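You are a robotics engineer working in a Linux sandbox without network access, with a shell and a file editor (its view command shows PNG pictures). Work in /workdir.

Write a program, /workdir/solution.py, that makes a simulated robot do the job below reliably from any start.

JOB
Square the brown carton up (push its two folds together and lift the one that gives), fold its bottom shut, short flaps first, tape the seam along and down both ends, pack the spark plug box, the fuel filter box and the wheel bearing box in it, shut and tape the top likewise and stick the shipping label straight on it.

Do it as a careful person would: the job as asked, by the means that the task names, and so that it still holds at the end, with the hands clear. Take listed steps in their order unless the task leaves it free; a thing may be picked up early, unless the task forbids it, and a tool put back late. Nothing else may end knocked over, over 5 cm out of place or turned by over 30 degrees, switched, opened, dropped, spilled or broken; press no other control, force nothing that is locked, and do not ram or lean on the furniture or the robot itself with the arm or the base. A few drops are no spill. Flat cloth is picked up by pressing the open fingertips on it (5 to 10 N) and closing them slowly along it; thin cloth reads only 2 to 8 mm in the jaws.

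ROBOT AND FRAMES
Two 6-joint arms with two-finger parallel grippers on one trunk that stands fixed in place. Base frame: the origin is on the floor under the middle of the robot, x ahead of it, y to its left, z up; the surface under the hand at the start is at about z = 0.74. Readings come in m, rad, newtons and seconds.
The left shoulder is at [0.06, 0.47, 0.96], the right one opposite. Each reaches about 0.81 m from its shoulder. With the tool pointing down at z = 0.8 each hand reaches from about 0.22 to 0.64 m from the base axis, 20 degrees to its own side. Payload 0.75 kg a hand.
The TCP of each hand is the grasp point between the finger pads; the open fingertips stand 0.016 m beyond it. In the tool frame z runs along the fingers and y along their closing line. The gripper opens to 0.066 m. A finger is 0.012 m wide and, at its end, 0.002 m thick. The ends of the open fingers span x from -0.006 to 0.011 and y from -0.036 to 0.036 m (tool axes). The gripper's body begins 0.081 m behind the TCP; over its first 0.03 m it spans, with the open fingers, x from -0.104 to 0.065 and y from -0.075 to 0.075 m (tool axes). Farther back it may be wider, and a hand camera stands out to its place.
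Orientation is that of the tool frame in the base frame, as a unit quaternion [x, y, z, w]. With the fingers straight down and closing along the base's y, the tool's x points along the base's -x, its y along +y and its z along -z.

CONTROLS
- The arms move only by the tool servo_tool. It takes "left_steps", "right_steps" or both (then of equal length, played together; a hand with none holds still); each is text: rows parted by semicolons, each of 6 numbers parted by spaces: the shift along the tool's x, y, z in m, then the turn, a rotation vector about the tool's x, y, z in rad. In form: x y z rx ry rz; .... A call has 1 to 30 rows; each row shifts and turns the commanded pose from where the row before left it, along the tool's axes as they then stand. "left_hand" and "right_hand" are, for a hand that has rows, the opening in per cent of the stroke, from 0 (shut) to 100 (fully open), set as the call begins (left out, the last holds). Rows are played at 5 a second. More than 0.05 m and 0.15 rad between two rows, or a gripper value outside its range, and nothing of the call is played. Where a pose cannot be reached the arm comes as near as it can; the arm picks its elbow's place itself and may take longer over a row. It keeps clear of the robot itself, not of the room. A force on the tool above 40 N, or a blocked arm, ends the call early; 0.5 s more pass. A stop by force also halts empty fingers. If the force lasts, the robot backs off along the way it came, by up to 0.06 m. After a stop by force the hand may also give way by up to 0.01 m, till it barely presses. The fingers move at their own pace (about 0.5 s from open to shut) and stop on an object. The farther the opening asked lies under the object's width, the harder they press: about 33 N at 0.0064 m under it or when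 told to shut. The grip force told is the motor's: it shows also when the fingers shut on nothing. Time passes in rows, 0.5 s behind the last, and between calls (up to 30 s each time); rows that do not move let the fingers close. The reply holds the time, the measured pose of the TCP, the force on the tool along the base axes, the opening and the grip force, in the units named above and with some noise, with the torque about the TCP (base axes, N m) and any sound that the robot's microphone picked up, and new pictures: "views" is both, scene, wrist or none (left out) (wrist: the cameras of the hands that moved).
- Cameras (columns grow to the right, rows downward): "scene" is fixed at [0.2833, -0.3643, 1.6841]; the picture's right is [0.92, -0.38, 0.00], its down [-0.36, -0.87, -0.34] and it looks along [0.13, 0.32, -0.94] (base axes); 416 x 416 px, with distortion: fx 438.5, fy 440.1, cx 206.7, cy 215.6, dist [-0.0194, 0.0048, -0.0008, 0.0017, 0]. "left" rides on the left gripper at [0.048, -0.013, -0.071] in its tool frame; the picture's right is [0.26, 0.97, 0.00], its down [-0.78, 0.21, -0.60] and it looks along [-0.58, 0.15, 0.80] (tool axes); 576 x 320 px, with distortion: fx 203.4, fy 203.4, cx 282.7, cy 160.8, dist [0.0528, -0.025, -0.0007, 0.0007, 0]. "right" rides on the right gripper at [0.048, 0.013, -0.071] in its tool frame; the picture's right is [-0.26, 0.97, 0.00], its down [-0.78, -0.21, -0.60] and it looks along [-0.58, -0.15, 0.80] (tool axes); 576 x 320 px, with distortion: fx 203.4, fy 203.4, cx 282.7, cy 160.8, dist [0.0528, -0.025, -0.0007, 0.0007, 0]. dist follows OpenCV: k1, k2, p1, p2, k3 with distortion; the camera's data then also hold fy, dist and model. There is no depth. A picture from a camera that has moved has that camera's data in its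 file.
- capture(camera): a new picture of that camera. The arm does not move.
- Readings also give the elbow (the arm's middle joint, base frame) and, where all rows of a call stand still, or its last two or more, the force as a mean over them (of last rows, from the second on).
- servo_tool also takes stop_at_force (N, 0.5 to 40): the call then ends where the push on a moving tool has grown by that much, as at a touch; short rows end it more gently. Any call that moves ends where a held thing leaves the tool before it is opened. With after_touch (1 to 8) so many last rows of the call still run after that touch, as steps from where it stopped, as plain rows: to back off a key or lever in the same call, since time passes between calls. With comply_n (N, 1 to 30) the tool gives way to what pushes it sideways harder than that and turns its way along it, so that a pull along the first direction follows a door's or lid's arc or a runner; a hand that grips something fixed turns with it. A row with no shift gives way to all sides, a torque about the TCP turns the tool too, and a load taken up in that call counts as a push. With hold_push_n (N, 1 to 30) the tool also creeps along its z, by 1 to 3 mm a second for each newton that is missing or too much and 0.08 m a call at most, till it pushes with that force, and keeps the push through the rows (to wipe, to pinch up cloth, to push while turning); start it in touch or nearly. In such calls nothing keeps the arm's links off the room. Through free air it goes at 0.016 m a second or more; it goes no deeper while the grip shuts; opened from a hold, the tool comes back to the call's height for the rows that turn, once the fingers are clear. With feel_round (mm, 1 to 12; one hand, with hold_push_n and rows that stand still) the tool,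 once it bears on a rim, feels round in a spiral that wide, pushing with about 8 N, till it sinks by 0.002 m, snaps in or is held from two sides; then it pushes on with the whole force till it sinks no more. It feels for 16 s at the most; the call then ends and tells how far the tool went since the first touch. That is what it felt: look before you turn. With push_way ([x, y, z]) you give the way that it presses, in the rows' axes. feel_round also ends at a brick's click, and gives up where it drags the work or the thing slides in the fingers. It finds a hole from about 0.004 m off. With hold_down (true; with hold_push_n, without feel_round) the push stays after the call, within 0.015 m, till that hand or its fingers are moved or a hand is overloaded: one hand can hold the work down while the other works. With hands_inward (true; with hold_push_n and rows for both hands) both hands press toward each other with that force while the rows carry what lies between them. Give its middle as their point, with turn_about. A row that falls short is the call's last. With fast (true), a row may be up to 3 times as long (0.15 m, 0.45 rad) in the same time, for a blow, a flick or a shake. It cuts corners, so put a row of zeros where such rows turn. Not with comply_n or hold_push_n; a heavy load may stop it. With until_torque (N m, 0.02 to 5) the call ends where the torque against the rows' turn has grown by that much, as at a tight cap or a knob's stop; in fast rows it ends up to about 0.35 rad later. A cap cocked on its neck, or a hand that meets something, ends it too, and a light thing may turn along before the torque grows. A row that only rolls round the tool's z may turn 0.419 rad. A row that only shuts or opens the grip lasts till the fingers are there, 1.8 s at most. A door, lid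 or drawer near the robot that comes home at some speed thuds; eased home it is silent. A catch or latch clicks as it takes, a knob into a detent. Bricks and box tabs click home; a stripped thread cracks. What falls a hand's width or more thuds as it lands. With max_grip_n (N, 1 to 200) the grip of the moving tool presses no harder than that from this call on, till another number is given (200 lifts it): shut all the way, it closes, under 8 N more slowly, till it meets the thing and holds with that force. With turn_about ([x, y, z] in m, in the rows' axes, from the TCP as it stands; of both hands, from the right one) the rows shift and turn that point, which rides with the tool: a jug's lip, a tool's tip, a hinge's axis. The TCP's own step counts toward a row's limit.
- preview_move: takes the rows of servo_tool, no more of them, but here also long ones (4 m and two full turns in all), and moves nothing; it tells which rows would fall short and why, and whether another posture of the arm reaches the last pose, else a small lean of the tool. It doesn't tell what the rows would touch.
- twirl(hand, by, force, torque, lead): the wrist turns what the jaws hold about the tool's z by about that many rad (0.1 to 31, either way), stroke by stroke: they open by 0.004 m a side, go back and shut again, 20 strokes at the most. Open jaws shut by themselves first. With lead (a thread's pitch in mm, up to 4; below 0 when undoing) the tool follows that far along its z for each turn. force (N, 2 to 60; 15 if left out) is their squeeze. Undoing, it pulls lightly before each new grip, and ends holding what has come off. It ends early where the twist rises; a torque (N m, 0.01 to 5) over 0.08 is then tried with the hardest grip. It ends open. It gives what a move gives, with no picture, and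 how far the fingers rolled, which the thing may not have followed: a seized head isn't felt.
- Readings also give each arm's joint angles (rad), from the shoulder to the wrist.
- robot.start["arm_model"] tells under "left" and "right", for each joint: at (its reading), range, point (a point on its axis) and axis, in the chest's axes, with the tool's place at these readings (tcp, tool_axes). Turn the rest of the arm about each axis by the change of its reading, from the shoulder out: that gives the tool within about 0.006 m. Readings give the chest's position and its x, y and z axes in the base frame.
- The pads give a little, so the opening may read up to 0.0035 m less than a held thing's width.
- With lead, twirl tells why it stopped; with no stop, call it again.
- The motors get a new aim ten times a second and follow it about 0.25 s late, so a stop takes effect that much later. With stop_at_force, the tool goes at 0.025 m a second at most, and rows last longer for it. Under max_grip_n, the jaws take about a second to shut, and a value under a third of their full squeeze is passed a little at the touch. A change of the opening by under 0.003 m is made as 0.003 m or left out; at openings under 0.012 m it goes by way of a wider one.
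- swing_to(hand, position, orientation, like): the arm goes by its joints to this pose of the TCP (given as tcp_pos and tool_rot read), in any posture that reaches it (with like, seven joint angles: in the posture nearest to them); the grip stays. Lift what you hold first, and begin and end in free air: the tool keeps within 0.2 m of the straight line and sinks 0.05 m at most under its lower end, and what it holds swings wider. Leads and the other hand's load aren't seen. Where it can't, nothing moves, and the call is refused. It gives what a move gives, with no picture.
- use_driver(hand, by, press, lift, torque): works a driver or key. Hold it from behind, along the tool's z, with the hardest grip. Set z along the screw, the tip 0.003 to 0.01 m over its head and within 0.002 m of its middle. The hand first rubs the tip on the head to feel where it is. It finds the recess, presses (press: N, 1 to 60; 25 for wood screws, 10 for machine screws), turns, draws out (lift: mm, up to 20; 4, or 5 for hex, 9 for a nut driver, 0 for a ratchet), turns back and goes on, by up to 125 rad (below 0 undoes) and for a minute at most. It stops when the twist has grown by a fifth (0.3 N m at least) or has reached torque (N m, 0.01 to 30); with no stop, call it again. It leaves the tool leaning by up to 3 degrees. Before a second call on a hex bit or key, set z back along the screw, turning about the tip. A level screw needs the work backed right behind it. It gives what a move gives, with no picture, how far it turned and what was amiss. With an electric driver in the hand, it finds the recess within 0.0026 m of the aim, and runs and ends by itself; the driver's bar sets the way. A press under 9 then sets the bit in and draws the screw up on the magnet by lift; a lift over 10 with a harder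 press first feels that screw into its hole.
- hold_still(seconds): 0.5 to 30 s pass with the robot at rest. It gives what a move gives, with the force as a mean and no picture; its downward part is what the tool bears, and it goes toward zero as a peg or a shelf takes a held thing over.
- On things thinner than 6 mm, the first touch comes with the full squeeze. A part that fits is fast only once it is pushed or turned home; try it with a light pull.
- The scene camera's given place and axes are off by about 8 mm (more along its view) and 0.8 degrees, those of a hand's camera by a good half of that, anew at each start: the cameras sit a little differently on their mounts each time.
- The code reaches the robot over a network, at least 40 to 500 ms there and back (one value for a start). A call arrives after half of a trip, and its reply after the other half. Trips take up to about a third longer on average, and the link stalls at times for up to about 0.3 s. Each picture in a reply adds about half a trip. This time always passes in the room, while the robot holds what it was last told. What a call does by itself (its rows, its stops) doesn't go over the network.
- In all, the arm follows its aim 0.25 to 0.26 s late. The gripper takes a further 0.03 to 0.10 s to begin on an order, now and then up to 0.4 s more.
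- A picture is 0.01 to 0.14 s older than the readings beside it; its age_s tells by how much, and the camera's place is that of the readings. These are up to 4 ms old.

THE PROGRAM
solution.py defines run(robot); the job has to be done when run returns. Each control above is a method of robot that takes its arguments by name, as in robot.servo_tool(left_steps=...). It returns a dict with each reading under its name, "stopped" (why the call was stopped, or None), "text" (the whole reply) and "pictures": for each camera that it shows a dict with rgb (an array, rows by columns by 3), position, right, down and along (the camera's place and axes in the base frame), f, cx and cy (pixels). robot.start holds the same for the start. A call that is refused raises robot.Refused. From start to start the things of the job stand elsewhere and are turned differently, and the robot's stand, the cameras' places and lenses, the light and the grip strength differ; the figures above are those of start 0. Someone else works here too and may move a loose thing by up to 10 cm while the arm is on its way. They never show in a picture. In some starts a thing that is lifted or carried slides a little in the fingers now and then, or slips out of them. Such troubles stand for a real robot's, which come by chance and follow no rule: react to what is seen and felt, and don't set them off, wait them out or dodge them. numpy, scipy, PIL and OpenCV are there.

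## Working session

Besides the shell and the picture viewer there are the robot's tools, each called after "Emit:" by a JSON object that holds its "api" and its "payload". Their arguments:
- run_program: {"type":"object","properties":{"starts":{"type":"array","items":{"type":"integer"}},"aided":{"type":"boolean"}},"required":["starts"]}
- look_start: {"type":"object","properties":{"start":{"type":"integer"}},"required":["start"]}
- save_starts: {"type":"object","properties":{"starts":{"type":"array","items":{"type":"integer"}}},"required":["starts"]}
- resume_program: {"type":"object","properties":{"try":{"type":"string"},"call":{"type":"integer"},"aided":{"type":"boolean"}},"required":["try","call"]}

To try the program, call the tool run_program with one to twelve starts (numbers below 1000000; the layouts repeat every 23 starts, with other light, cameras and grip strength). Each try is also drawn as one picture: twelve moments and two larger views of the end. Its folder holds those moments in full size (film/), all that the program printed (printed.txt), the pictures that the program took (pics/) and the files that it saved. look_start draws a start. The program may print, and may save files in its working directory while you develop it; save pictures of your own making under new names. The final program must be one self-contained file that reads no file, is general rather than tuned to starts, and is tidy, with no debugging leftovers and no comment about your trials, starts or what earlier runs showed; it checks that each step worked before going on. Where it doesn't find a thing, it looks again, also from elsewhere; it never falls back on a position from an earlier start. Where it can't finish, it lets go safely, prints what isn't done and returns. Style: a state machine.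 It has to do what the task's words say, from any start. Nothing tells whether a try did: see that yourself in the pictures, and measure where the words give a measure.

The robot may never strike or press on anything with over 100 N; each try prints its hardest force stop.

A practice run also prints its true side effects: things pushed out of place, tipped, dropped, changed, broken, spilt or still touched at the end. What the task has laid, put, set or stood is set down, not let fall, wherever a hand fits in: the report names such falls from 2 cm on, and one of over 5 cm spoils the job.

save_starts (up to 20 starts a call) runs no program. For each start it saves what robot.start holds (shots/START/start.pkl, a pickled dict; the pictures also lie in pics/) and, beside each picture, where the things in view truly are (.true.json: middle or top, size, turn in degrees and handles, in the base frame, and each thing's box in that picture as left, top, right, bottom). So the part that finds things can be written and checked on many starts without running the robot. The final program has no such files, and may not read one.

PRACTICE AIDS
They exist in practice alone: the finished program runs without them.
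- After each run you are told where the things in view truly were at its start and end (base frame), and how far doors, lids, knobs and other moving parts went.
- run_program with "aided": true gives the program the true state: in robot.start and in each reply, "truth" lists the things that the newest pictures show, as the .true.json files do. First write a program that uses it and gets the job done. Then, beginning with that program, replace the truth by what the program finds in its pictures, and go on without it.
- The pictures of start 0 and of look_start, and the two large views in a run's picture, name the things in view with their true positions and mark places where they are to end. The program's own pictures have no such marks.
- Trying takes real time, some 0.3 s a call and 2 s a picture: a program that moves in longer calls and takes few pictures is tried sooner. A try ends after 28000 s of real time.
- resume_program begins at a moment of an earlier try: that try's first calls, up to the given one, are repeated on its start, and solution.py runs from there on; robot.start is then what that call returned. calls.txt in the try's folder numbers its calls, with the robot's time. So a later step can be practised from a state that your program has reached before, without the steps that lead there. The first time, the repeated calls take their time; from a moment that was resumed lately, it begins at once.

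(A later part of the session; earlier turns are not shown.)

```bash
cd /workdir; cat src/p8_job.py
```

```text
# ---------------------------------------------------------------- taping

GUN_VIA = gun_over(flat(0.52, 0.34, 20 * DEG), 0, 0.92, -35)   # where the gun hangs between its board and the carton
WALL, TOP = END + SHEET + ROLLER, LID + ROLLER                 # the roller's middle on an end and on top
SEAM = np.r_[-END - vec(0.034, 0.024, 0.013), np.linspace(-0.1, 0.1, 11), END + vec(0.013, 0.024, 0.034)]     # end to end
HANDLE = 0.0216                                                # the opening where the handle lies flat between the pads
GUN_PLAY = (0.008, 0.001, 0.0005, 0.01, 0.1)                   # how far the gun may shift and turn between the fingers
LEGS = {"bottom": (0.006, -49), "top": (0.014, -44)}           # the roller's lowest place on the ends, and its lean there
EYES_ENDS = ((0.26, 0.1, 0.17), (0.23, 0.17, 0.2))


class Taper(Folder):
    """The states that use the tape gun. The right hand holds the long flaps down meanwhile."""

    gun = gun_place = gun_hold = handle_width = None
    gun_dropped = False
    pried = 0.0                                   # how far a push on the roller has turned the handle between the fingers

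    def fetch_gun(self):
        """Takes the gun by its handle and rolls it up on the rim of its roll, where the fingers can bear it."""
        gun, left = self.gun, self.left
        self.find(gun, [left], swing=math.pi)
        self.approach(gun, lambda: {left: grasping(gun.pose).back(0.07)}, -1, left_hand=70)
        self.move({left: grasping(gun.pose)}, speed=0.05)
        self.settle(left)
        self.grip(left, 0)
        self.pause(0.5)
        if abs(left.width - HANDLE) > 0.006:
            raise Trouble("the handle of the tape gun is not in the fingers")
        place = gun.pose
        if self.gun_place is None or self.gun_place.gap(place)[0] > 0.035 and not self.gun_dropped:
            self.gun_place = place                # it belongs where it was found, or where someone has moved it to
        self.take(left, gun, left.pose.inv() @ place)
        self.gauge(left, (0.004, 0.002, 0.004, 0.03, 0.002, 0.01))
        gun.hold = (about(0.01 * Z, ry(-4.5 * DEG)) @ GUN_GRIP.inv()).shifted(gun.hold @ GUN_GRIP.p)
        self.move({left: [rolled(place, angle, -0.003 * cos(angle)) @ GUN_GRIP for angle in range(15, 86, 10)]},
                  speed=0.06, spin=0.4, push={left: 1.5 * Z})
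        left.load, left.probe = (GUN_MASS, gun.hold @ GUN_CENTRE), gun.hold.p
        self.move({left: rolled(place, 85, 0.1) @ gun.hold.inv()}, speed=0.06, push={left: 0 * Z})
        if abs(left.width - HANDLE) < 0.0008:
            return "tape"
        print("The tape gun has slid in the fingers; taking it anew.")
        self.lay_gun_down()
        return "fetch_gun"

    def roll(self, *stations, speed=0.035, pry=0):
        """Leads the roller through stations: place along the seam, height, lean, and push forward and upward.

        If the push pries the fingers one way (1) or the other (-1), their opening tells by how much.
        """
        left, hold = self.left, self.gun_hold @ about(GUN_GRIP.p, rz(self.pried))
        self.follow([left], lambda _, *station: taping(hold, self.carton.pose, *station), stations, speed=speed, spin=0.35)
        self.expect([left], 0.016, "the roller has left its way")
        if pry:
            self.pried = pry * np.interp(left.width - self.handle_width, (0, 0.002, 0.004), (0, 9, 12)) * DEG

    def hold_down(self, pose):
        """Shifts the right hand's hold on the carton's top, while the roller keeps the carton down."""
        right = self.right
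        self.press({right: 0 * Z}, 3)
        self.move({right: [right.target.back(0.03).shifted(0.01 * Z), pose.back(0.03).shifted(0.005 * Z)]})
        self.move({right: pose}, speed=0.04)
        self.press({right: -20 * Z})

    def take_aim(self):
        """Brings the gun to the carton and looks where its roller is: the scene camera shows best how it points."""
        gun, left, K = self.gun, self.left, self.carton.pose
        way = (GUN_VIA, gun_over(flat(0.36, 0.2, 25 * DEG), 0, K.p[2] + 0.14, -35), gun_over(K, -0.14, 0.12, -42))
        self.move({left: [pose @ gun.hold.inv() for pose in way]})
        self.gauge(left, GUN_PLAY, 20.0)
        refine(gun, [self.look("scene")], [], (0.002, 0.002, 0.004, 0, 0.06), left.pose)
        self.gun_hold, self.handle_width, self.pried = left.pose.inv() @ gun.pose, left.width, 0.0
        left.probe = gun.hold.p

    def tape(self):
        """Lays one strip up the near end, along the seam and down the far end, and cuts it.

        On the ends the handle leans far over, so that the push on the roller hardly pries the fingers open.
        """
        K, (low, lean) = self.carton.pose, LEGS[self.end]
        self.take_aim()
        self.roll((-WALL - 0.009, 0.035, lean), speed=0.06)
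        self.settle(self.left)
        self.heard = []
        self.roll((-WALL, low, lean), speed=0.02)
        for tries, push in enumerate((4.5, 5.5, 6.5, 8)):
            start = low + 0.006 * tries
            self.roll(*[(-WALL, start, lean - 3 * tries, push)] * 3, pry=1)
            if "rip" in self.heard:
                break
        else:
            raise Trouble("the tape did not stick to the near end")
        for z in np.linspace(start, 0.045, 4)[1:]:
            self.roll((-WALL, z, np.interp(z, (low, 0.045), (lean, lean - 9)), push, 1), speed=0.02, pry=1)
        self.roll((-WALL, 0.052, lean - 8, 2, 1), speed=0.02, pry=1)
        self.heard = []
        self.roll((-WALL, 0.062, -48, 2, 1), (-0.123, 0.073, -34, 0.5, 1), speed=0.025, pry=1)
        self.roll((-0.106, 0.072, -12, 1.5, 0), speed=0.025)
        self.pried = 0.0
        self.roll((-0.104, TOP, -8, 1.5, -1), (-0.102, TOP, -8, 1.5, -5), (-0.099, TOP, -8, 1.5, -10), speed=0.01)
        self.roll((-0.085, TOP, -8, 1, -10))
        if "snap" in self.heard:
            print("The tape tore at the edge; beginning a new strip.")
            self.roll((-0.085, TOP, -8), (-0.1, 0.13, -20))
            return "tape"
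        self.hold_down(holding_side(K))
        self.roll((0, TOP, -8, 1, -10), (0.06, TOP, 0, 1, -9), (0.1, TOP, 20, 1, -7))
        self.hold_down(straddling(K @ Pose(-0.06 * X)))
        self.roll((0.104, TOP, 20, 1, -6), (0.127, 0.065, 25, 1, 0), (0.138, 0.054, 35, 0, -1), (0.138, 0.043, 60, 0, -1),
                  (0.133, 0.039, 89, 0, -0.5), (WALL, 0.04, 89), (WALL, 0.04, 89, -4), speed=0.02, pry=-1)
        for pull in (3, 6):                       # the tape's drag may have kept the roller up on the corner
            if (K.inv() @ self.left.pose @ self.gun_hold).p[2] > 0.0455:
                self.roll((0.136, 0.042, 89, pull / 2), (0.136, 0.036, 89, pull / 2, -pull), (WALL, 0.038, 89, 0, -pull / 2),
                          (WALL, 0.038, 89, -4, -1), speed=0.02, pry=-1)
        for z in (0.038, 0.026, low):
            self.roll(*[(WALL, z, 89, -6, -1)] * 2, speed=0.02, pry=-1)
        self.heard = []
        for lean in range(48, 17, -6):
            self.roll((WALL, 0.018, lean, -2.5, 0))
            if self.heard[-1:] == ["snap"]:
                break
        self.roll((WALL + 0.025, 0.02, lean + 5))
        self.roll((0.17, 0.09, 35), speed=0.1)
        return "return_gun"

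    def lay_gun_down(self):
        """Sets the gun down on the rim of its roll, rolls it onto its side, and lets go."""
        left, place, tool = self.left, self.gun_place, self.gun.hold.inv()
        self.move({left: [rolled(place, 85, lift) @ tool for lift in (0.1, 0.015)]})
        self.settle(left)
        self.move({left: rolled(place, 85) @ tool}, speed=0.03)
        left.load = (0.4 * GUN_MASS, left.load[1])
        poses = [rolled(place, angle) @ tool for angle in (75, 60, 45, 30, 22, 18, 15, 12, 10)]
        self.move({left: [pose for pose in poses if left.room(pose) > 0.01]}, speed=0.06, spin=0.4)
        self.leave(left, place)
        self.grip(left, 0.046)
        self.move({left: grasping(place).back(0.07)}, speed=0.06)

    def return_gun(self):
        """Lays the gun down where it lay, and takes the right hand off the carton."""
        left, right = self.both
        self.move({left: GUN_VIA @ self.gun.hold.inv()})
        self.gauge(left, GUN_PLAY, 20.0)
        self.lay_gun_down()
        self.press({right: 0 * Z})
        self.move({right: right.target.back(0.04).shifted(0.03 * Z)})
        return "check_seam"

    def tape_in(self, view):
        """At each point of SEAM, whether the view shows tape (1), bare card (-1) or neither (0)."""
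        K, x = self.carton.pose, np.clip(SEAM, -END - SHEET, END + SHEET)
        across = np.r_[np.linspace(-0.012, 0.012, 10), np.linspace(0.044, 0.062, 5), np.linspace(-0.062, -0.044, 5)]
        points = np.stack([K @ np.column_stack([x, 0 * x + y, LID - abs(SEAM - x)]) for y in across], 1)
        normals = np.where((SEAM == x)[:, None], Z, np.outer(np.sign(x), K.R[:, 0]))
        sights = view.pose.p - points[:, 0]
        uv = view.project(points).reshape(len(SEAM), -1, 2)
        tints = pick(view.tints, uv).reshape(len(SEAM), 4, 5, 3).mean(2)      # two patches on the seam, two beside it
        plain = view.shows(uv).reshape(len(SEAM), 4, 5).all(2) & (tints[..., 2] > 0.12)
        card = (tints * plain[..., None])[:, 2:].sum(1) / np.maximum(plain[:, 2:].sum(1), 1)[:, None]
        brighter, redder, _ = (tints[:, :2] - card[:, None]).T
        clear = plain[:, :2].all(1) & plain[:, 2:].any(1) & ((sights * normals).sum(1) > 0.3 * np.linalg.norm(sights, axis=1))
        return clear * np.sign((redder + 0.2 * np.maximum(brighter, 0)).min(0) - 0.045)

    def check_seam(self):
        """Looks from both ends whether the tape lies along the seam and down the walls. Its sheen may hide it in one view."""
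        carton, seen = self.carton, [0 * SEAM]
        carton.taped = True
        for x, y, z in EYES_ENDS:
            views = self.look_at(carton.pose.p, {arm: carton.pose.R @ (arm.side * x, arm.side * y, z) for arm in self.both})
            if not self.fit(carton, views):
                views = self.find(carton, self.both)
            seen += map(self.tape_in, views[1:])
            taped = np.max(seen, 0) > 0
            if taped.all():
                break
        if taped[3:-3].mean() < 0.4:
            raise Trouble("no tape holds the flaps")
        if (np.min(seen, 0)[~taped] < 0).any() or taped.mean() < 0.8:
            print("The tape does not cover the seam and both ends; laying another strip.")
            return "place"
        self.undone.remove(f"shut and tape its {self.end}")
        return "lay_down" if self.end == "bottom" else "fetch_label"


# ---------------------------------------------------------------- packing and labelling

FLOOR = -0.0448
# Size and colours of each box; its place in the carton; the lean of the fingers, and how far along the box they grip.
SPARES = {"spark plug box": ((0.088, 0.026, 0.026), (RED, WHITE, UNCLEAR), (0.031, 0.015), 14, -0.012),
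          "fuel filter box": ((0.07, 0.036, 0.034), (GREEN, WHITE, UNCLEAR, MAT), (0.0205, -0.026), 14, -0.005),
          "wheel bearing box": ((0.048, 0.048, 0.024), (BLUE, WHITE, UNCLEAR), (-0.047, 0), 0, 0.009)}
LABEL_Y = -0.035
FEEDER = Pose((0.026, 0, -0.0755))                                             # its foot, from the label that it offers
DROOP = Pose(R=ry(33 * DEG)) @ Pose(0.04 * X)                                  # the label as it hangs from the fingertips
PEELING = ((-0.052, 0.008), (-0.08, 0.025), (-0.13, 0.06), (-0.16, 0.1))       # along and above the feeder
LAYING = ((-0.024, 0.054), (-0.033, 0.04), (-0.039, 0.025), (-0.042, 0.01))    # along and above the carton's top


class Job(Taper):
    """The states that find everything, pack the boxes and stick the label on."""

    label = feeder = None
    along = 0.0                                   # how far from its middle the fingers hold a box
    nip = 0.0                                     # how far they are turned from the label's length

    def take_stock(self):
        """Calibrates the arms and cameras, and finds everything on the table."""
        (blank, gun_board, spares), views = survey(self)
        self.carton, self.gun, self.label = make_flat_carton(flat(*blank.place, TABLE)), make_gun(), make_label()
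        self.boxes = [make_box(name, *spare[:2]) for name, spare in SPARES.items()]
        leaflet = make_leaflet()
        boards = [block("board", flat(*slab.place, TABLE), (*slab.size, 0.006)) for slab in (gun_board, spares)]
        self.spares_board = boards[1]
        self.things += [*boards, self.carton, block("tub", flat(0.7, -0.62, 0, TABLE), (0.5, 0.4, 0.11))]
        wanted = [(leaflet, (0.68, 0), 0.12, 0.1), (self.gun, gun_board.place, 0.2, math.pi)]
        wanted += [(self.label, spares.place, 0.12, math.pi / 2)] + [(box, spares.place, 0.2, math.pi / 2) for box in self.boxes]
        for thing, near, reach, swing in wanted:
            thing.pose.p[:2] = near[:2]
            showing = [view for view in views if view.shows(view.project(thing.pose.p + 0.03 * Z))[0]]
            if not self.spot(thing, showing, reach, swing):
                self.find(thing, [self.left if near[1] > 0 else self.right], reach, swing)
            self.things.append(thing)
        label = self.label
        if (label.pose.p[:2] - spares.place[:2]) @ label.pose.R[:2, 0] < 0:
            label.pose = label.pose @ Pose(R=rz(math.pi))
        self.feeder = make_feeder(label.pose @ FEEDER)
        self.things.append(self.feeder)
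        return "make_room"

    def best_pinch(self, box, place):
        """How a box that lies at the place is best picked up: the room that the hand has, its pose, and where it grips."""
        (length, width, height), _, _, lean, usual = SPARES[box.name]
        right, solids, pinches = self.right, self.obstacles(box, self.table), {}
        for heading, along in itertools.product(range(0, 360, 90 if length == width else 180), (usual, 0.012 - length / 2)):
            pose = pinching(place, height, heading, lean, along)
            gap = self.leeway(right, [pose.shifted(up * Z) for up in (0, 0.03, 0.07)], 1, solids, width + 0.016)
            ease = 0.004 * min(right.room(pose, 1), 0.4) - 0.001 * abs(right.ik(pose, 1)[5]) if gap > 0 else -0.004
            pinches[gap, pose, along] = min(gap, 0.012) + ease - 0.005 * (along != usual)
        return max(pinches, key=pinches.get)

    def holds(self, box):
        return abs(self.right.width - SPARES[box.name][0][1]) < 0.006

    def fetch_box(self):
        """Picks the next box up by its top."""
        box, right = self.boxes[0], self.right
        (_, width, height), _, _, lean, _ = SPARES[box.name]

        def pinch():
            gap, pose, self.along = self.best_pinch(box, box.pose)
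            if gap < -0.002:
                raise Trouble(f"there is no room for the fingers beside the {box.name}")
            return pose

        if self.attempt:
            for other in self.boxes[1:]:
                with suppress(Trouble):
                    self.find(other, [right], swing=math.pi / 2)
        self.find(box, [right], swing=math.pi / 2)
        if self.best_pinch(box, box.pose)[0] < 0:
            return "free_box"
        self.approach(box, lambda: {right: pinch().shifted(0.045 * Z)}, 1, right_hand=100 * (width + 0.016) / STROKE)
        self.move({right: pinch()}, speed=0.05)
        self.settle(right)
        self.grip(right, 0, 12)
        self.pause(0.7)
        if not self.holds(box):
            raise Trouble(f"the {box.name} is not in the fingers")
        self.take(right, box, pinching(Pose(), height, 0, lean, self.along).inv())
        self.move({right: right.target.shifted(0.04 * Z)}, speed=0.05)
        return "pack"

    def best_pull(self, box):
        """A place with room for the fingers that a box can be drawn to; the tool's poses, the wrist's way and the opening; or None."""
        right, half, board, pulls = self.right, box.fixed[0].half, self.spares_board.solids[0], {}
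        for side, way in itertools.product(range(4), np.arange(0.025, 0.11, 0.015)):
            edge = box.pose @ Pose(R=rz(side * math.pi / 2)) @ Pose((half[side % 2], 0, half[2]))
            place = box.pose.shifted(-way * edge.R[:, 0])
            gap = self.best_pinch(box, place)[0]
            if gap > 0.002:
                overhang = np.clip(board.distance(place @ box.cloud[box.cloud[:, 2] < 0]).max() / 4, 0, 0.008)
                pulls[place] = min(gap, 0.012) - overhang - 0.03 * way, edge, way, min(0.035, 2 * half[1 - side % 2] - 0.014)
        solids, places = self.obstacles(box), list(self.slides(box, pulls, lambda place: pulls[place][0]))
        for least, veer, place, tilt, wrist in itertools.product((0.002, -0.006), (0, 20, -20), places, (52, 44, 60, 36), (-1, 1)):
            _, edge, way, width = pulls[place]
            poses, width = hooking(edge, way, veer, tilt), 0.004 if veer else width
            if self.leeway(right, poses, wrist, solids, width) > least and self.leeway(right, poses[:1], wrist, solids, width) > 0.006:
                return place, poses, wrist, width
        return None

    def free_box(self):
        """Hooks the fingers over a box that lies too close to something, and draws it out into the open."""
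        box, right = self.boxes[0], self.right
        self.find(box, [right])
        pull = self.best_pull(box)
        if pull is None:
            self.boxes = [*self.boxes[1:], box]   # taking another box first may make room
            raise Trouble(f"the {box.name} lies where the fingers cannot get at it")
        goal, (before, near, over, hooked, drawn, away), wrist, width = pull
        self.travel({right: right.posture(before, wrist)}, right_hand=100 * width / STROKE)
        self.anchor(right)
        self.move({right: near}, speed=0.05)
        self.settle(right)
        self.move({right: [over, hooked]}, speed=0.02)
        self.press({right: -5 * Z})
        self.move({right: drawn}, speed=0.02, push={right: 2.5 * unit(drawn.p - hooked.p) - 5 * Z})
        self.press({right: 0 * Z})
        self.move({right: away}, speed=0.05)
        box.pose = goal
        return "fetch_box"

    def pack(self):
        """Sets the box in the fingers down on the carton's floor."""
        box, right, carton = self.boxes[0], self.right, self.carton
        (_, _, height), _, (x, y), lean, _ = SPARES[box.name]
        pinch = pinching(Pose(), height, 0, lean, self.along)

        def over():
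            return carton.pose @ Pose((x / 2 - 0.02, y / 2 - 0.01, 0.11 + height / 2)) @ pinch

        self.approach(carton, lambda: {right: over()}, 1, watch=[self.left])
        self.gauge(right, (0.006, 0.001, 0.004, 0.02, 0.15, 0.02))
        spot = carton.pose @ Pose((x, y, FLOOR + height / 2 + 0.002))
        lowest = (spot @ pinch @ box.hold @ box.cloud)[:, 2].min()
        down = (spot @ pinch).shifted((spot.p[2] - height / 2 - lowest) * Z)
        self.move({right: [down.shifted(up * Z) for up in (0.09, 0.02)]}, speed=0.07)
        self.settle(right)
        self.move({right: down}, speed=0.03)
        if not self.holds(box):
            raise Lost(f"the {box.name} has left the fingers")
        self.leave(right, spot)
        self.grip(right, right.width + 0.009, 12)
        self.move({right: [down.shifted(0.09 * Z), over()]}, speed=0.08)
        self.undone.remove(f"pack the {self.boxes.pop(0).name}")
        if not self.fit(carton, self.views(*self.both)):
            self.find(carton, self.both)
        return "place"

    def best_nip(self):
        """The turn of the fingers that leaves the hand room both at the feeder and over the carton."""
        right, solids = self.right, self.obstacles(self.label, self.feeder, self.carton)

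        def worth(yaw):
            poses = [nipping(self.label.pose, yaw, *station) for station in PEELING]
            poses += [nipping(self.carton.pose, yaw, x, LID + z, LABEL_Y) for x, z in LAYING]
            gap, room = self.leeway(right, poses, -1, solids, 0.03, 0.05), min(right.room(pose, -1) for pose in poses)
            return min(gap, 0.02) + 0.05 * min(room, 0.2) - 0.00005 * abs(yaw)

        return max(range(-70, 71, 10), key=worth)

    def whiteness(self, views, pose):
        """How well the views agree with the label being at the pose: -1 to 1."""
        return votes(self.label.fixed, views, self.label.step, [pose])[0]

    def fetch_label(self):
        """Nips the end of the label that stands out from the feeder, and peels it off."""
        label, right = self.label, self.right
        if self.whiteness(self.find(label, [right])[-1:], label.pose) < 0.4:
            raise Trouble("the label is not on its feeder")
        self.feeder.pose = label.pose @ FEEDER
        yaw = self.nip = self.best_nip()
        self.approach(label, lambda: {right: nipping(label.pose, yaw, -0.085, 0.004)}, -1, right_hand=40, max_grip_n=200)
        self.move({right: [nipping(label.pose, yaw, x, 0) for x in (-0.07, -0.043 - 0.004 * abs(sin(yaw)))]}, speed=0.04)
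        self.settle(right, within=0.001)
        self.grip(right, 0)
        self.pause(0.7)
        self.move({right: [nipping(label.pose, yaw, *station) for station in PEELING]}, speed=0.03)
        views, hold = self.views(), nipping(Pose(), yaw, 0, 0).inv() @ DROOP
        if self.whiteness(views, right.pose @ hold) < self.whiteness(views, label.pose):
            raise Trouble("the label is still on its feeder")
        self.things.remove(label)
        self.take(right, label, hold)
        return "stick_label"

    def dab(self, point):
        """Presses the left fingertips on a point of the label, coming from above."""
        left, pose = self.left, resting(point, rz(self.carton.pose.yaw) @ slant(-90, 28))
        self.move({left: pose.shifted(0.014 * Z)}, speed=0.06)
        self.move({left: pose}, speed=0.025)
        self.press({left: -8 * Z})

    def lift_off(self, arm, height):
        self.press({arm: 0 * Z}, 2)
        self.move({arm: arm.target.shifted(height * Z)}, speed=0.06)

    def over_label(self):
        left = self.left
        self.travel({left: left.posture(resting(self.label.pose @ vec(0.02, 0, 0.05), rz(self.carton.pose.yaw) @ slant(-90, 28)), 1)},
                    left_hand=55)
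        self.anchor(left)

    def stick_label(self):
        """Lowers the label onto the top, free end first, and lets go of it once the left hand holds it down."""
        carton, label, (left, right) = self.carton, self.label, self.both

        def laying(x, z, y=0.0):
            return nipping(carton.pose, self.nip, x, LID + z, LABEL_Y + y)

        self.move({right: [laying(-0.09, 0.12, -0.05), laying(-0.024, 0.08)]})
        self.settle(right)
        views = self.find(carton, [left])
        label.pose = expected = right.pose @ label.hold
        if refine(label, views, [], (0.005, 0.005, 0.002, 0.01, 0.15, 0.15), expected @ DROOP.inv() @ Pose(R=DROOP.R), 12.0)[0] > 0.6:
            self.nip -= (expected.inv() @ label.pose).yaw / DEG
            label.hold = right.pose.inv() @ label.pose
        self.move({right: [laying(*station) for station in LAYING]}, speed=0.025)
        self.leave(right, carton.pose @ Pose((0, LABEL_Y, LID + 0.0005)))
        self.over_label()
        self.dab(label.pose @ (0.02 * X))
        self.grip(right, 0.008)
        self.move({right: laying(-0.062, 0.008)}, speed=0.02)
        self.move({right: laying(-0.1, 0.04)}, speed=0.04)
        self.lift_off(left, 0.04)
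        return "press_label"

    def press_label(self):
        """Dabs the label down all over, and looks how it sits."""
        carton, label = self.carton, self.label
        self.find(label, self.both, 0.06, 0.4)
        if (abs(carton.pose.inv() @ label.pose.p - LID * Z) > (END - 0.03, SIDE - 0.02, 0.005)).any():
            raise Trouble("the label does not lie on the carton")
        self.over_label()
        for x, y in ((-0.03, 0), (-0.03, 0.024), (-0.03, -0.024), (0.03, -0.024), (0.03, 0.024)):
            self.dab(label.pose @ vec(x, y, 0))
            self.lift_off(self.left, 0.014)
        self.fit(carton, self.find(label, self.both, 0.06, 0.4))
        seat = carton.pose.inv() @ label.pose
        if abs(wrap(seat.yaw, math.pi)) < 6 * DEG and abs(seat.p[0]) < END - 0.05 and abs(seat.p[1]) < SIDE - 0.03:
            self.undone.remove("stick the label straight on it")
        return "finish"
```

```bash
cd /workdir; cp -r src dev/src_bak_127; awk 'length>120{print FILENAME":"FNR": ("length") "$0}' src/p*.py; cat dev/ed.py
```

```text
src/p1_core.py:417: (121)             raise (Lost if "left the tool" in reply["stopped"] else Trouble)(f"the move was stopped: {reply['stopped']}")
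src/p1_core.py:423: (127)         """Plays rows of joint readings; joints maps each moving arm to its rows, push to its force at their end or at each."""
src/p3_sight.py:12: (126)         (c - Z, c + Z, i, (i + 1) % sides), (corners[i - 1] + Z, c + Z, i, sides), (corners[i - 1] - Z, c - Z, i, sides + 1))]
src/p3_sight.py:127: (122)         across, lengthwise = (np.linalg.norm(np.einsum("nscd,nd->nsc", slopes, way), axis=2) for way in (self.out, along))
src/p3_sight.py:134: (122)         self.places = steps[3:-3] + 0.5 * (before - after) / np.minimum(before - 2 * peak + after, -1e-9) * (strength > 0)
src/p3_sight.py:182: (121)             total += worth[pick(view.colours, view.project(points).reshape(len(poses), -1, 2), cv2.INTER_NEAREST)].sum(1)
src/p4_things.py:53: (123)     return Carton(crease @ Pose(END * (rx(rise) @ Y) - SIDE * Y + SHEET * Z, rx(shear) @ ry(-90 * DEG)), [shear] + [0] * 8)
src/p4_things.py:82: (124)     parts = [Solid(Pose((0.004, 0, 0.0375)), (0.055, 0.06, 0.0375)), Solid(Pose((-0.057, 0, 0.078)), (0.027, 0.039, 0.007))]
src/p5_cell.py:38: (123)         """Least distance between the arm and the solids in the poses; -1 if a joint comes within the angle of its stop."""
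src/p5_cell.py:76: (122)                                          ((0.07, 0), (0.02, 0.06), (0.05, 0.07), (0.13, 0.03), (0.12, 0.12), (0.2, 0.08))]
src/p5_cell.py:83: (121)             """The least room between two postures; near an end of the way, as little as there is at that end will do."""
src/p5_cell.py:167: (131)         screens = [solid for solid in self.obstacles(thing, self.table) if solid.distance(thing.pose @ thing.cloud).min() > -0.002]
src/p6_grips.py:20: (121)     """Tool pose that puts the fingertips at the point; x picks their far edge (-0.002), middle or camera edge (0.01)."""
src/p6_grips.py:71: (122)     return K @ corner_at(point, slant(-90 * side + skew(side, K) / DEG, tilt), 0.01), -load * 0.25 / radius * K.R @ normal
src/p6_grips.py:79: (134)     radius, lean = np.interp(angle, (20, 60, 90, 146), (0.058, 0.041, 0.037, 0.04)), np.interp(angle, (0, 50, 110, 140), (0, 6, 6, 0))
src/p6_grips.py:150: (121)     """Poses of fingers that reach across a box, dip behind its far upper edge, draw it back so far, and rise from it."""
src/p7_carton.py:20: (132) FORK_SEATS = ((0, STROKE), (0.012, 0.054), (-0.012, 0.054), (0, 0.04), (0.02, 0.04), (-0.02, 0.04), (0.028, 0.024), (-0.028, 0.024))
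src/p7_carton.py:63: (142)             poses = [fork(arm.side, frame, arm.side * 0.19, 0.004 * (arm.side < 0), tilt)[0], forks_on_folds(arm.side, frame, *OPENING[4])[0]]
src/p7_carton.py:95: (129)         self.follow(hands, dragging, [(start.toward(goal, t), 0, 9, beyond) for t in (0.25, 0.5, 0.75, 1)], speed=0.02, spin=0.2)
src/p7_carton.py:130: (137)         stations = make_interp_spline(range(len(OPENING)), np.column_stack([np.interp(range(len(OPENING)), (4, 8), (0, 1)), OPENING]), 1)
src/p7_carton.py:132: (133)             self.follow(hands, opening, stations(np.linspace(first, last, 3 * (last - first) + 1)), speed=0.04 if last < 6 else 0.06)
src/p7_carton.py:133: (122)             if first == 0 and self.left.pose.gap(self.right.pose)[0] - self.left.target.gap(self.right.target)[0] > 0.007:
src/p7_carton.py:138: (127)                    self.right: [self.right.target.shifted(d) for d in (vec(0, -0.02, 0.01), vec(0, -0.06, 0.15))]}, speed=0.08)
src/p7_carton.py:159: (124)         above, ahead = 0.032 * (self.end == "top"), 0.016 * (not self.loose)      # keep the left hand off the robot's stand
src/p7_carton.py:164: (126)             middle = carton.stood(place, pitch).shifted(lift * Z) @ Pose((ahead * (side > 0) - side * SIDE * shear, 0, above))
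src/p7_carton.py:167: (123)         self.approach(carton, lambda: {arm: holding(arm.side, self.footing(), pitch, 0.015, out=wide)[0] for arm in hands},
src/p7_carton.py:183: (124)         self.follow(hands, holding, [(*stops[-1], 0.002, 0, 0.012), (*stops[-1], 0.035, 0, 0.03 + 1.2 * eaves)], speed=0.04)
src/p7_carton.py:193: (145)         if self.astray(2 if self.loose else 1.4 if self.bench is WORK["packing"] else 1) or self.loose and abs(self.carton.shape[0]) > 5.5 * DEG:
src/p7_carton.py:226: (128)                     for angles in itertools.product(shorts, shorts, longs, longs) if self.shorts_down or angles[2] == angles[3]]
src/p7_carton.py:236: (125)             shares.append(refine(guess, views, self.obstacles(self.carton, self.table), guess.spread, Pose(guess.pose.p))[0])
src/p7_carton.py:254: (123)         self.approach(carton, lambda: {arm: splaying(arm.side, carton.pose, -3)[0].shifted(0.045 * Z) for arm in hands}, 1,
src/p7_carton.py:275: (126)         self.approach(carton, lambda: {arm: folding_short(arm.side, carton.pose, -10)[0].shifted(0.045 * Z) for arm in hands},
src/p8_job.py:7: (122) SEAM = np.r_[-END - vec(0.034, 0.024, 0.013), np.linspace(-0.1, 0.1, 11), END + vec(0.013, 0.024, 0.034)]     # end to end
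src/p8_job.py:10: (122) LEGS = {"bottom": (0.006, -49), "top": (0.014, -44)}           # the roller's lowest place on the ends, and its lean there
src/p8_job.py:19: (122)     pried = 0.0                                   # how far a push on the roller has turned the handle between the fingers
src/p8_job.py:54: (123)         self.follow([left], lambda _, *station: taping(hold, self.carton.pose, *station), stations, speed=speed, spin=0.35)
src/p8_job.py:111: (122)         self.roll((0.104, TOP, 20, 1, -6), (0.127, 0.065, 25, 1, 0), (0.138, 0.054, 35, 0, -1), (0.138, 0.043, 60, 0, -1),
src/p8_job.py:115: (125)                 self.roll((0.136, 0.042, 89, pull / 2), (0.136, 0.036, 89, pull / 2, -pull), (WALL, 0.038, 89, 0, -pull / 2),
src/p8_job.py:163: (126)         clear = plain[:, :2].all(1) & plain[:, 2:].any(1) & ((sights * normals).sum(1) > 0.3 * np.linalg.norm(sights, axis=1))
src/p8_job.py:167: (126)         """Looks from both ends whether the tape lies along the seam and down the walls. Its sheen may hide it in one view."""
src/p8_job.py:171: (124)             views = self.look_at(carton.pose.p, {arm: carton.pose.R @ (arm.side * x, arm.side * y, z) for arm in self.both})
src/p8_job.py:196: (122) DROOP = Pose(R=ry(33 * DEG)) @ Pose(0.04 * X)                                  # the label as it hangs from the fingertips
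src/p8_job.py:218: (129)         wanted += [(self.label, spares.place, 0.12, math.pi / 2)] + [(box, spares.place, 0.2, math.pi / 2) for box in self.boxes]
src/p8_job.py:233: (123)         """How a box that lies at the place is best picked up: the room that the hand has, its pose, and where it grips."""
src/p8_job.py:236: (124)         for heading, along in itertools.product(range(0, 360, 90 if length == width else 180), (usual, 0.012 - length / 2)):
src/p8_job.py:276: (135)         """A place with room for the fingers that a box can be drawn to; the tool's poses, the wrist's way and the opening; or None."""
src/p8_job.py:284: (125)                 pulls[place] = min(gap, 0.012) - overhang - 0.03 * way, edge, way, min(0.035, 2 * half[1 - side % 2] - 0.014)
src/p8_job.py:286: (131)         for least, veer, place, tilt, wrist in itertools.product((0.002, -0.006), (0, 20, -20), places, (52, 44, 60, 36), (-1, 1)):
src/p8_job.py:289: (135)             if self.leeway(right, poses, wrist, solids, width) > least and self.leeway(right, poses[:1], wrist, solids, width) > 0.006:
src/p8_job.py:364: (121)         self.approach(label, lambda: {right: nipping(label.pose, yaw, -0.085, 0.004)}, -1, right_hand=40, max_grip_n=200)
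src/p8_job.py:365: (121)         self.move({right: [nipping(label.pose, yaw, x, 0) for x in (-0.07, -0.043 - 0.004 * abs(sin(yaw)))]}, speed=0.04)
src/p8_job.py:390: (134)         self.travel({left: left.posture(resting(self.label.pose @ vec(0.02, 0, 0.05), rz(self.carton.pose.yaw) @ slant(-90, 28)), 1)},
src/p8_job.py:405: (134)         if refine(label, views, [], (0.005, 0.005, 0.002, 0.01, 0.15, 0.15), expected @ DROOP.inv() @ Pose(R=DROOP.R), 12.0)[0] > 0.6:
src/p9_machine.py:14: (122)                  "fetch_label": "fetch_label", "stick_label": "press_label", "press_label": "press_label", "finish": None}
def sub(f,a,b):
    f='/workdir/src/'+[x for x in __import__('os').listdir('/workdir/src') if x.startswith(f)][0]
    s=open(f).read(); assert s.count(a)==1,(f,a[:60],s.count(a)); open(f,'w').write(s.replace(a,b))
def between(f,a,b,new):
    f='/workdir/src/'+[x for x in __import__('os').listdir('/workdir/src') if x.startswith(f)][0]
    s=open(f).read(); assert s.count(a)==1,(f,a[:60],s.count(a)); i=s.index(a); j=s.index(b,i+1) if b else len(s); open(f,'w').write(s[:i]+new+s[j:])
```

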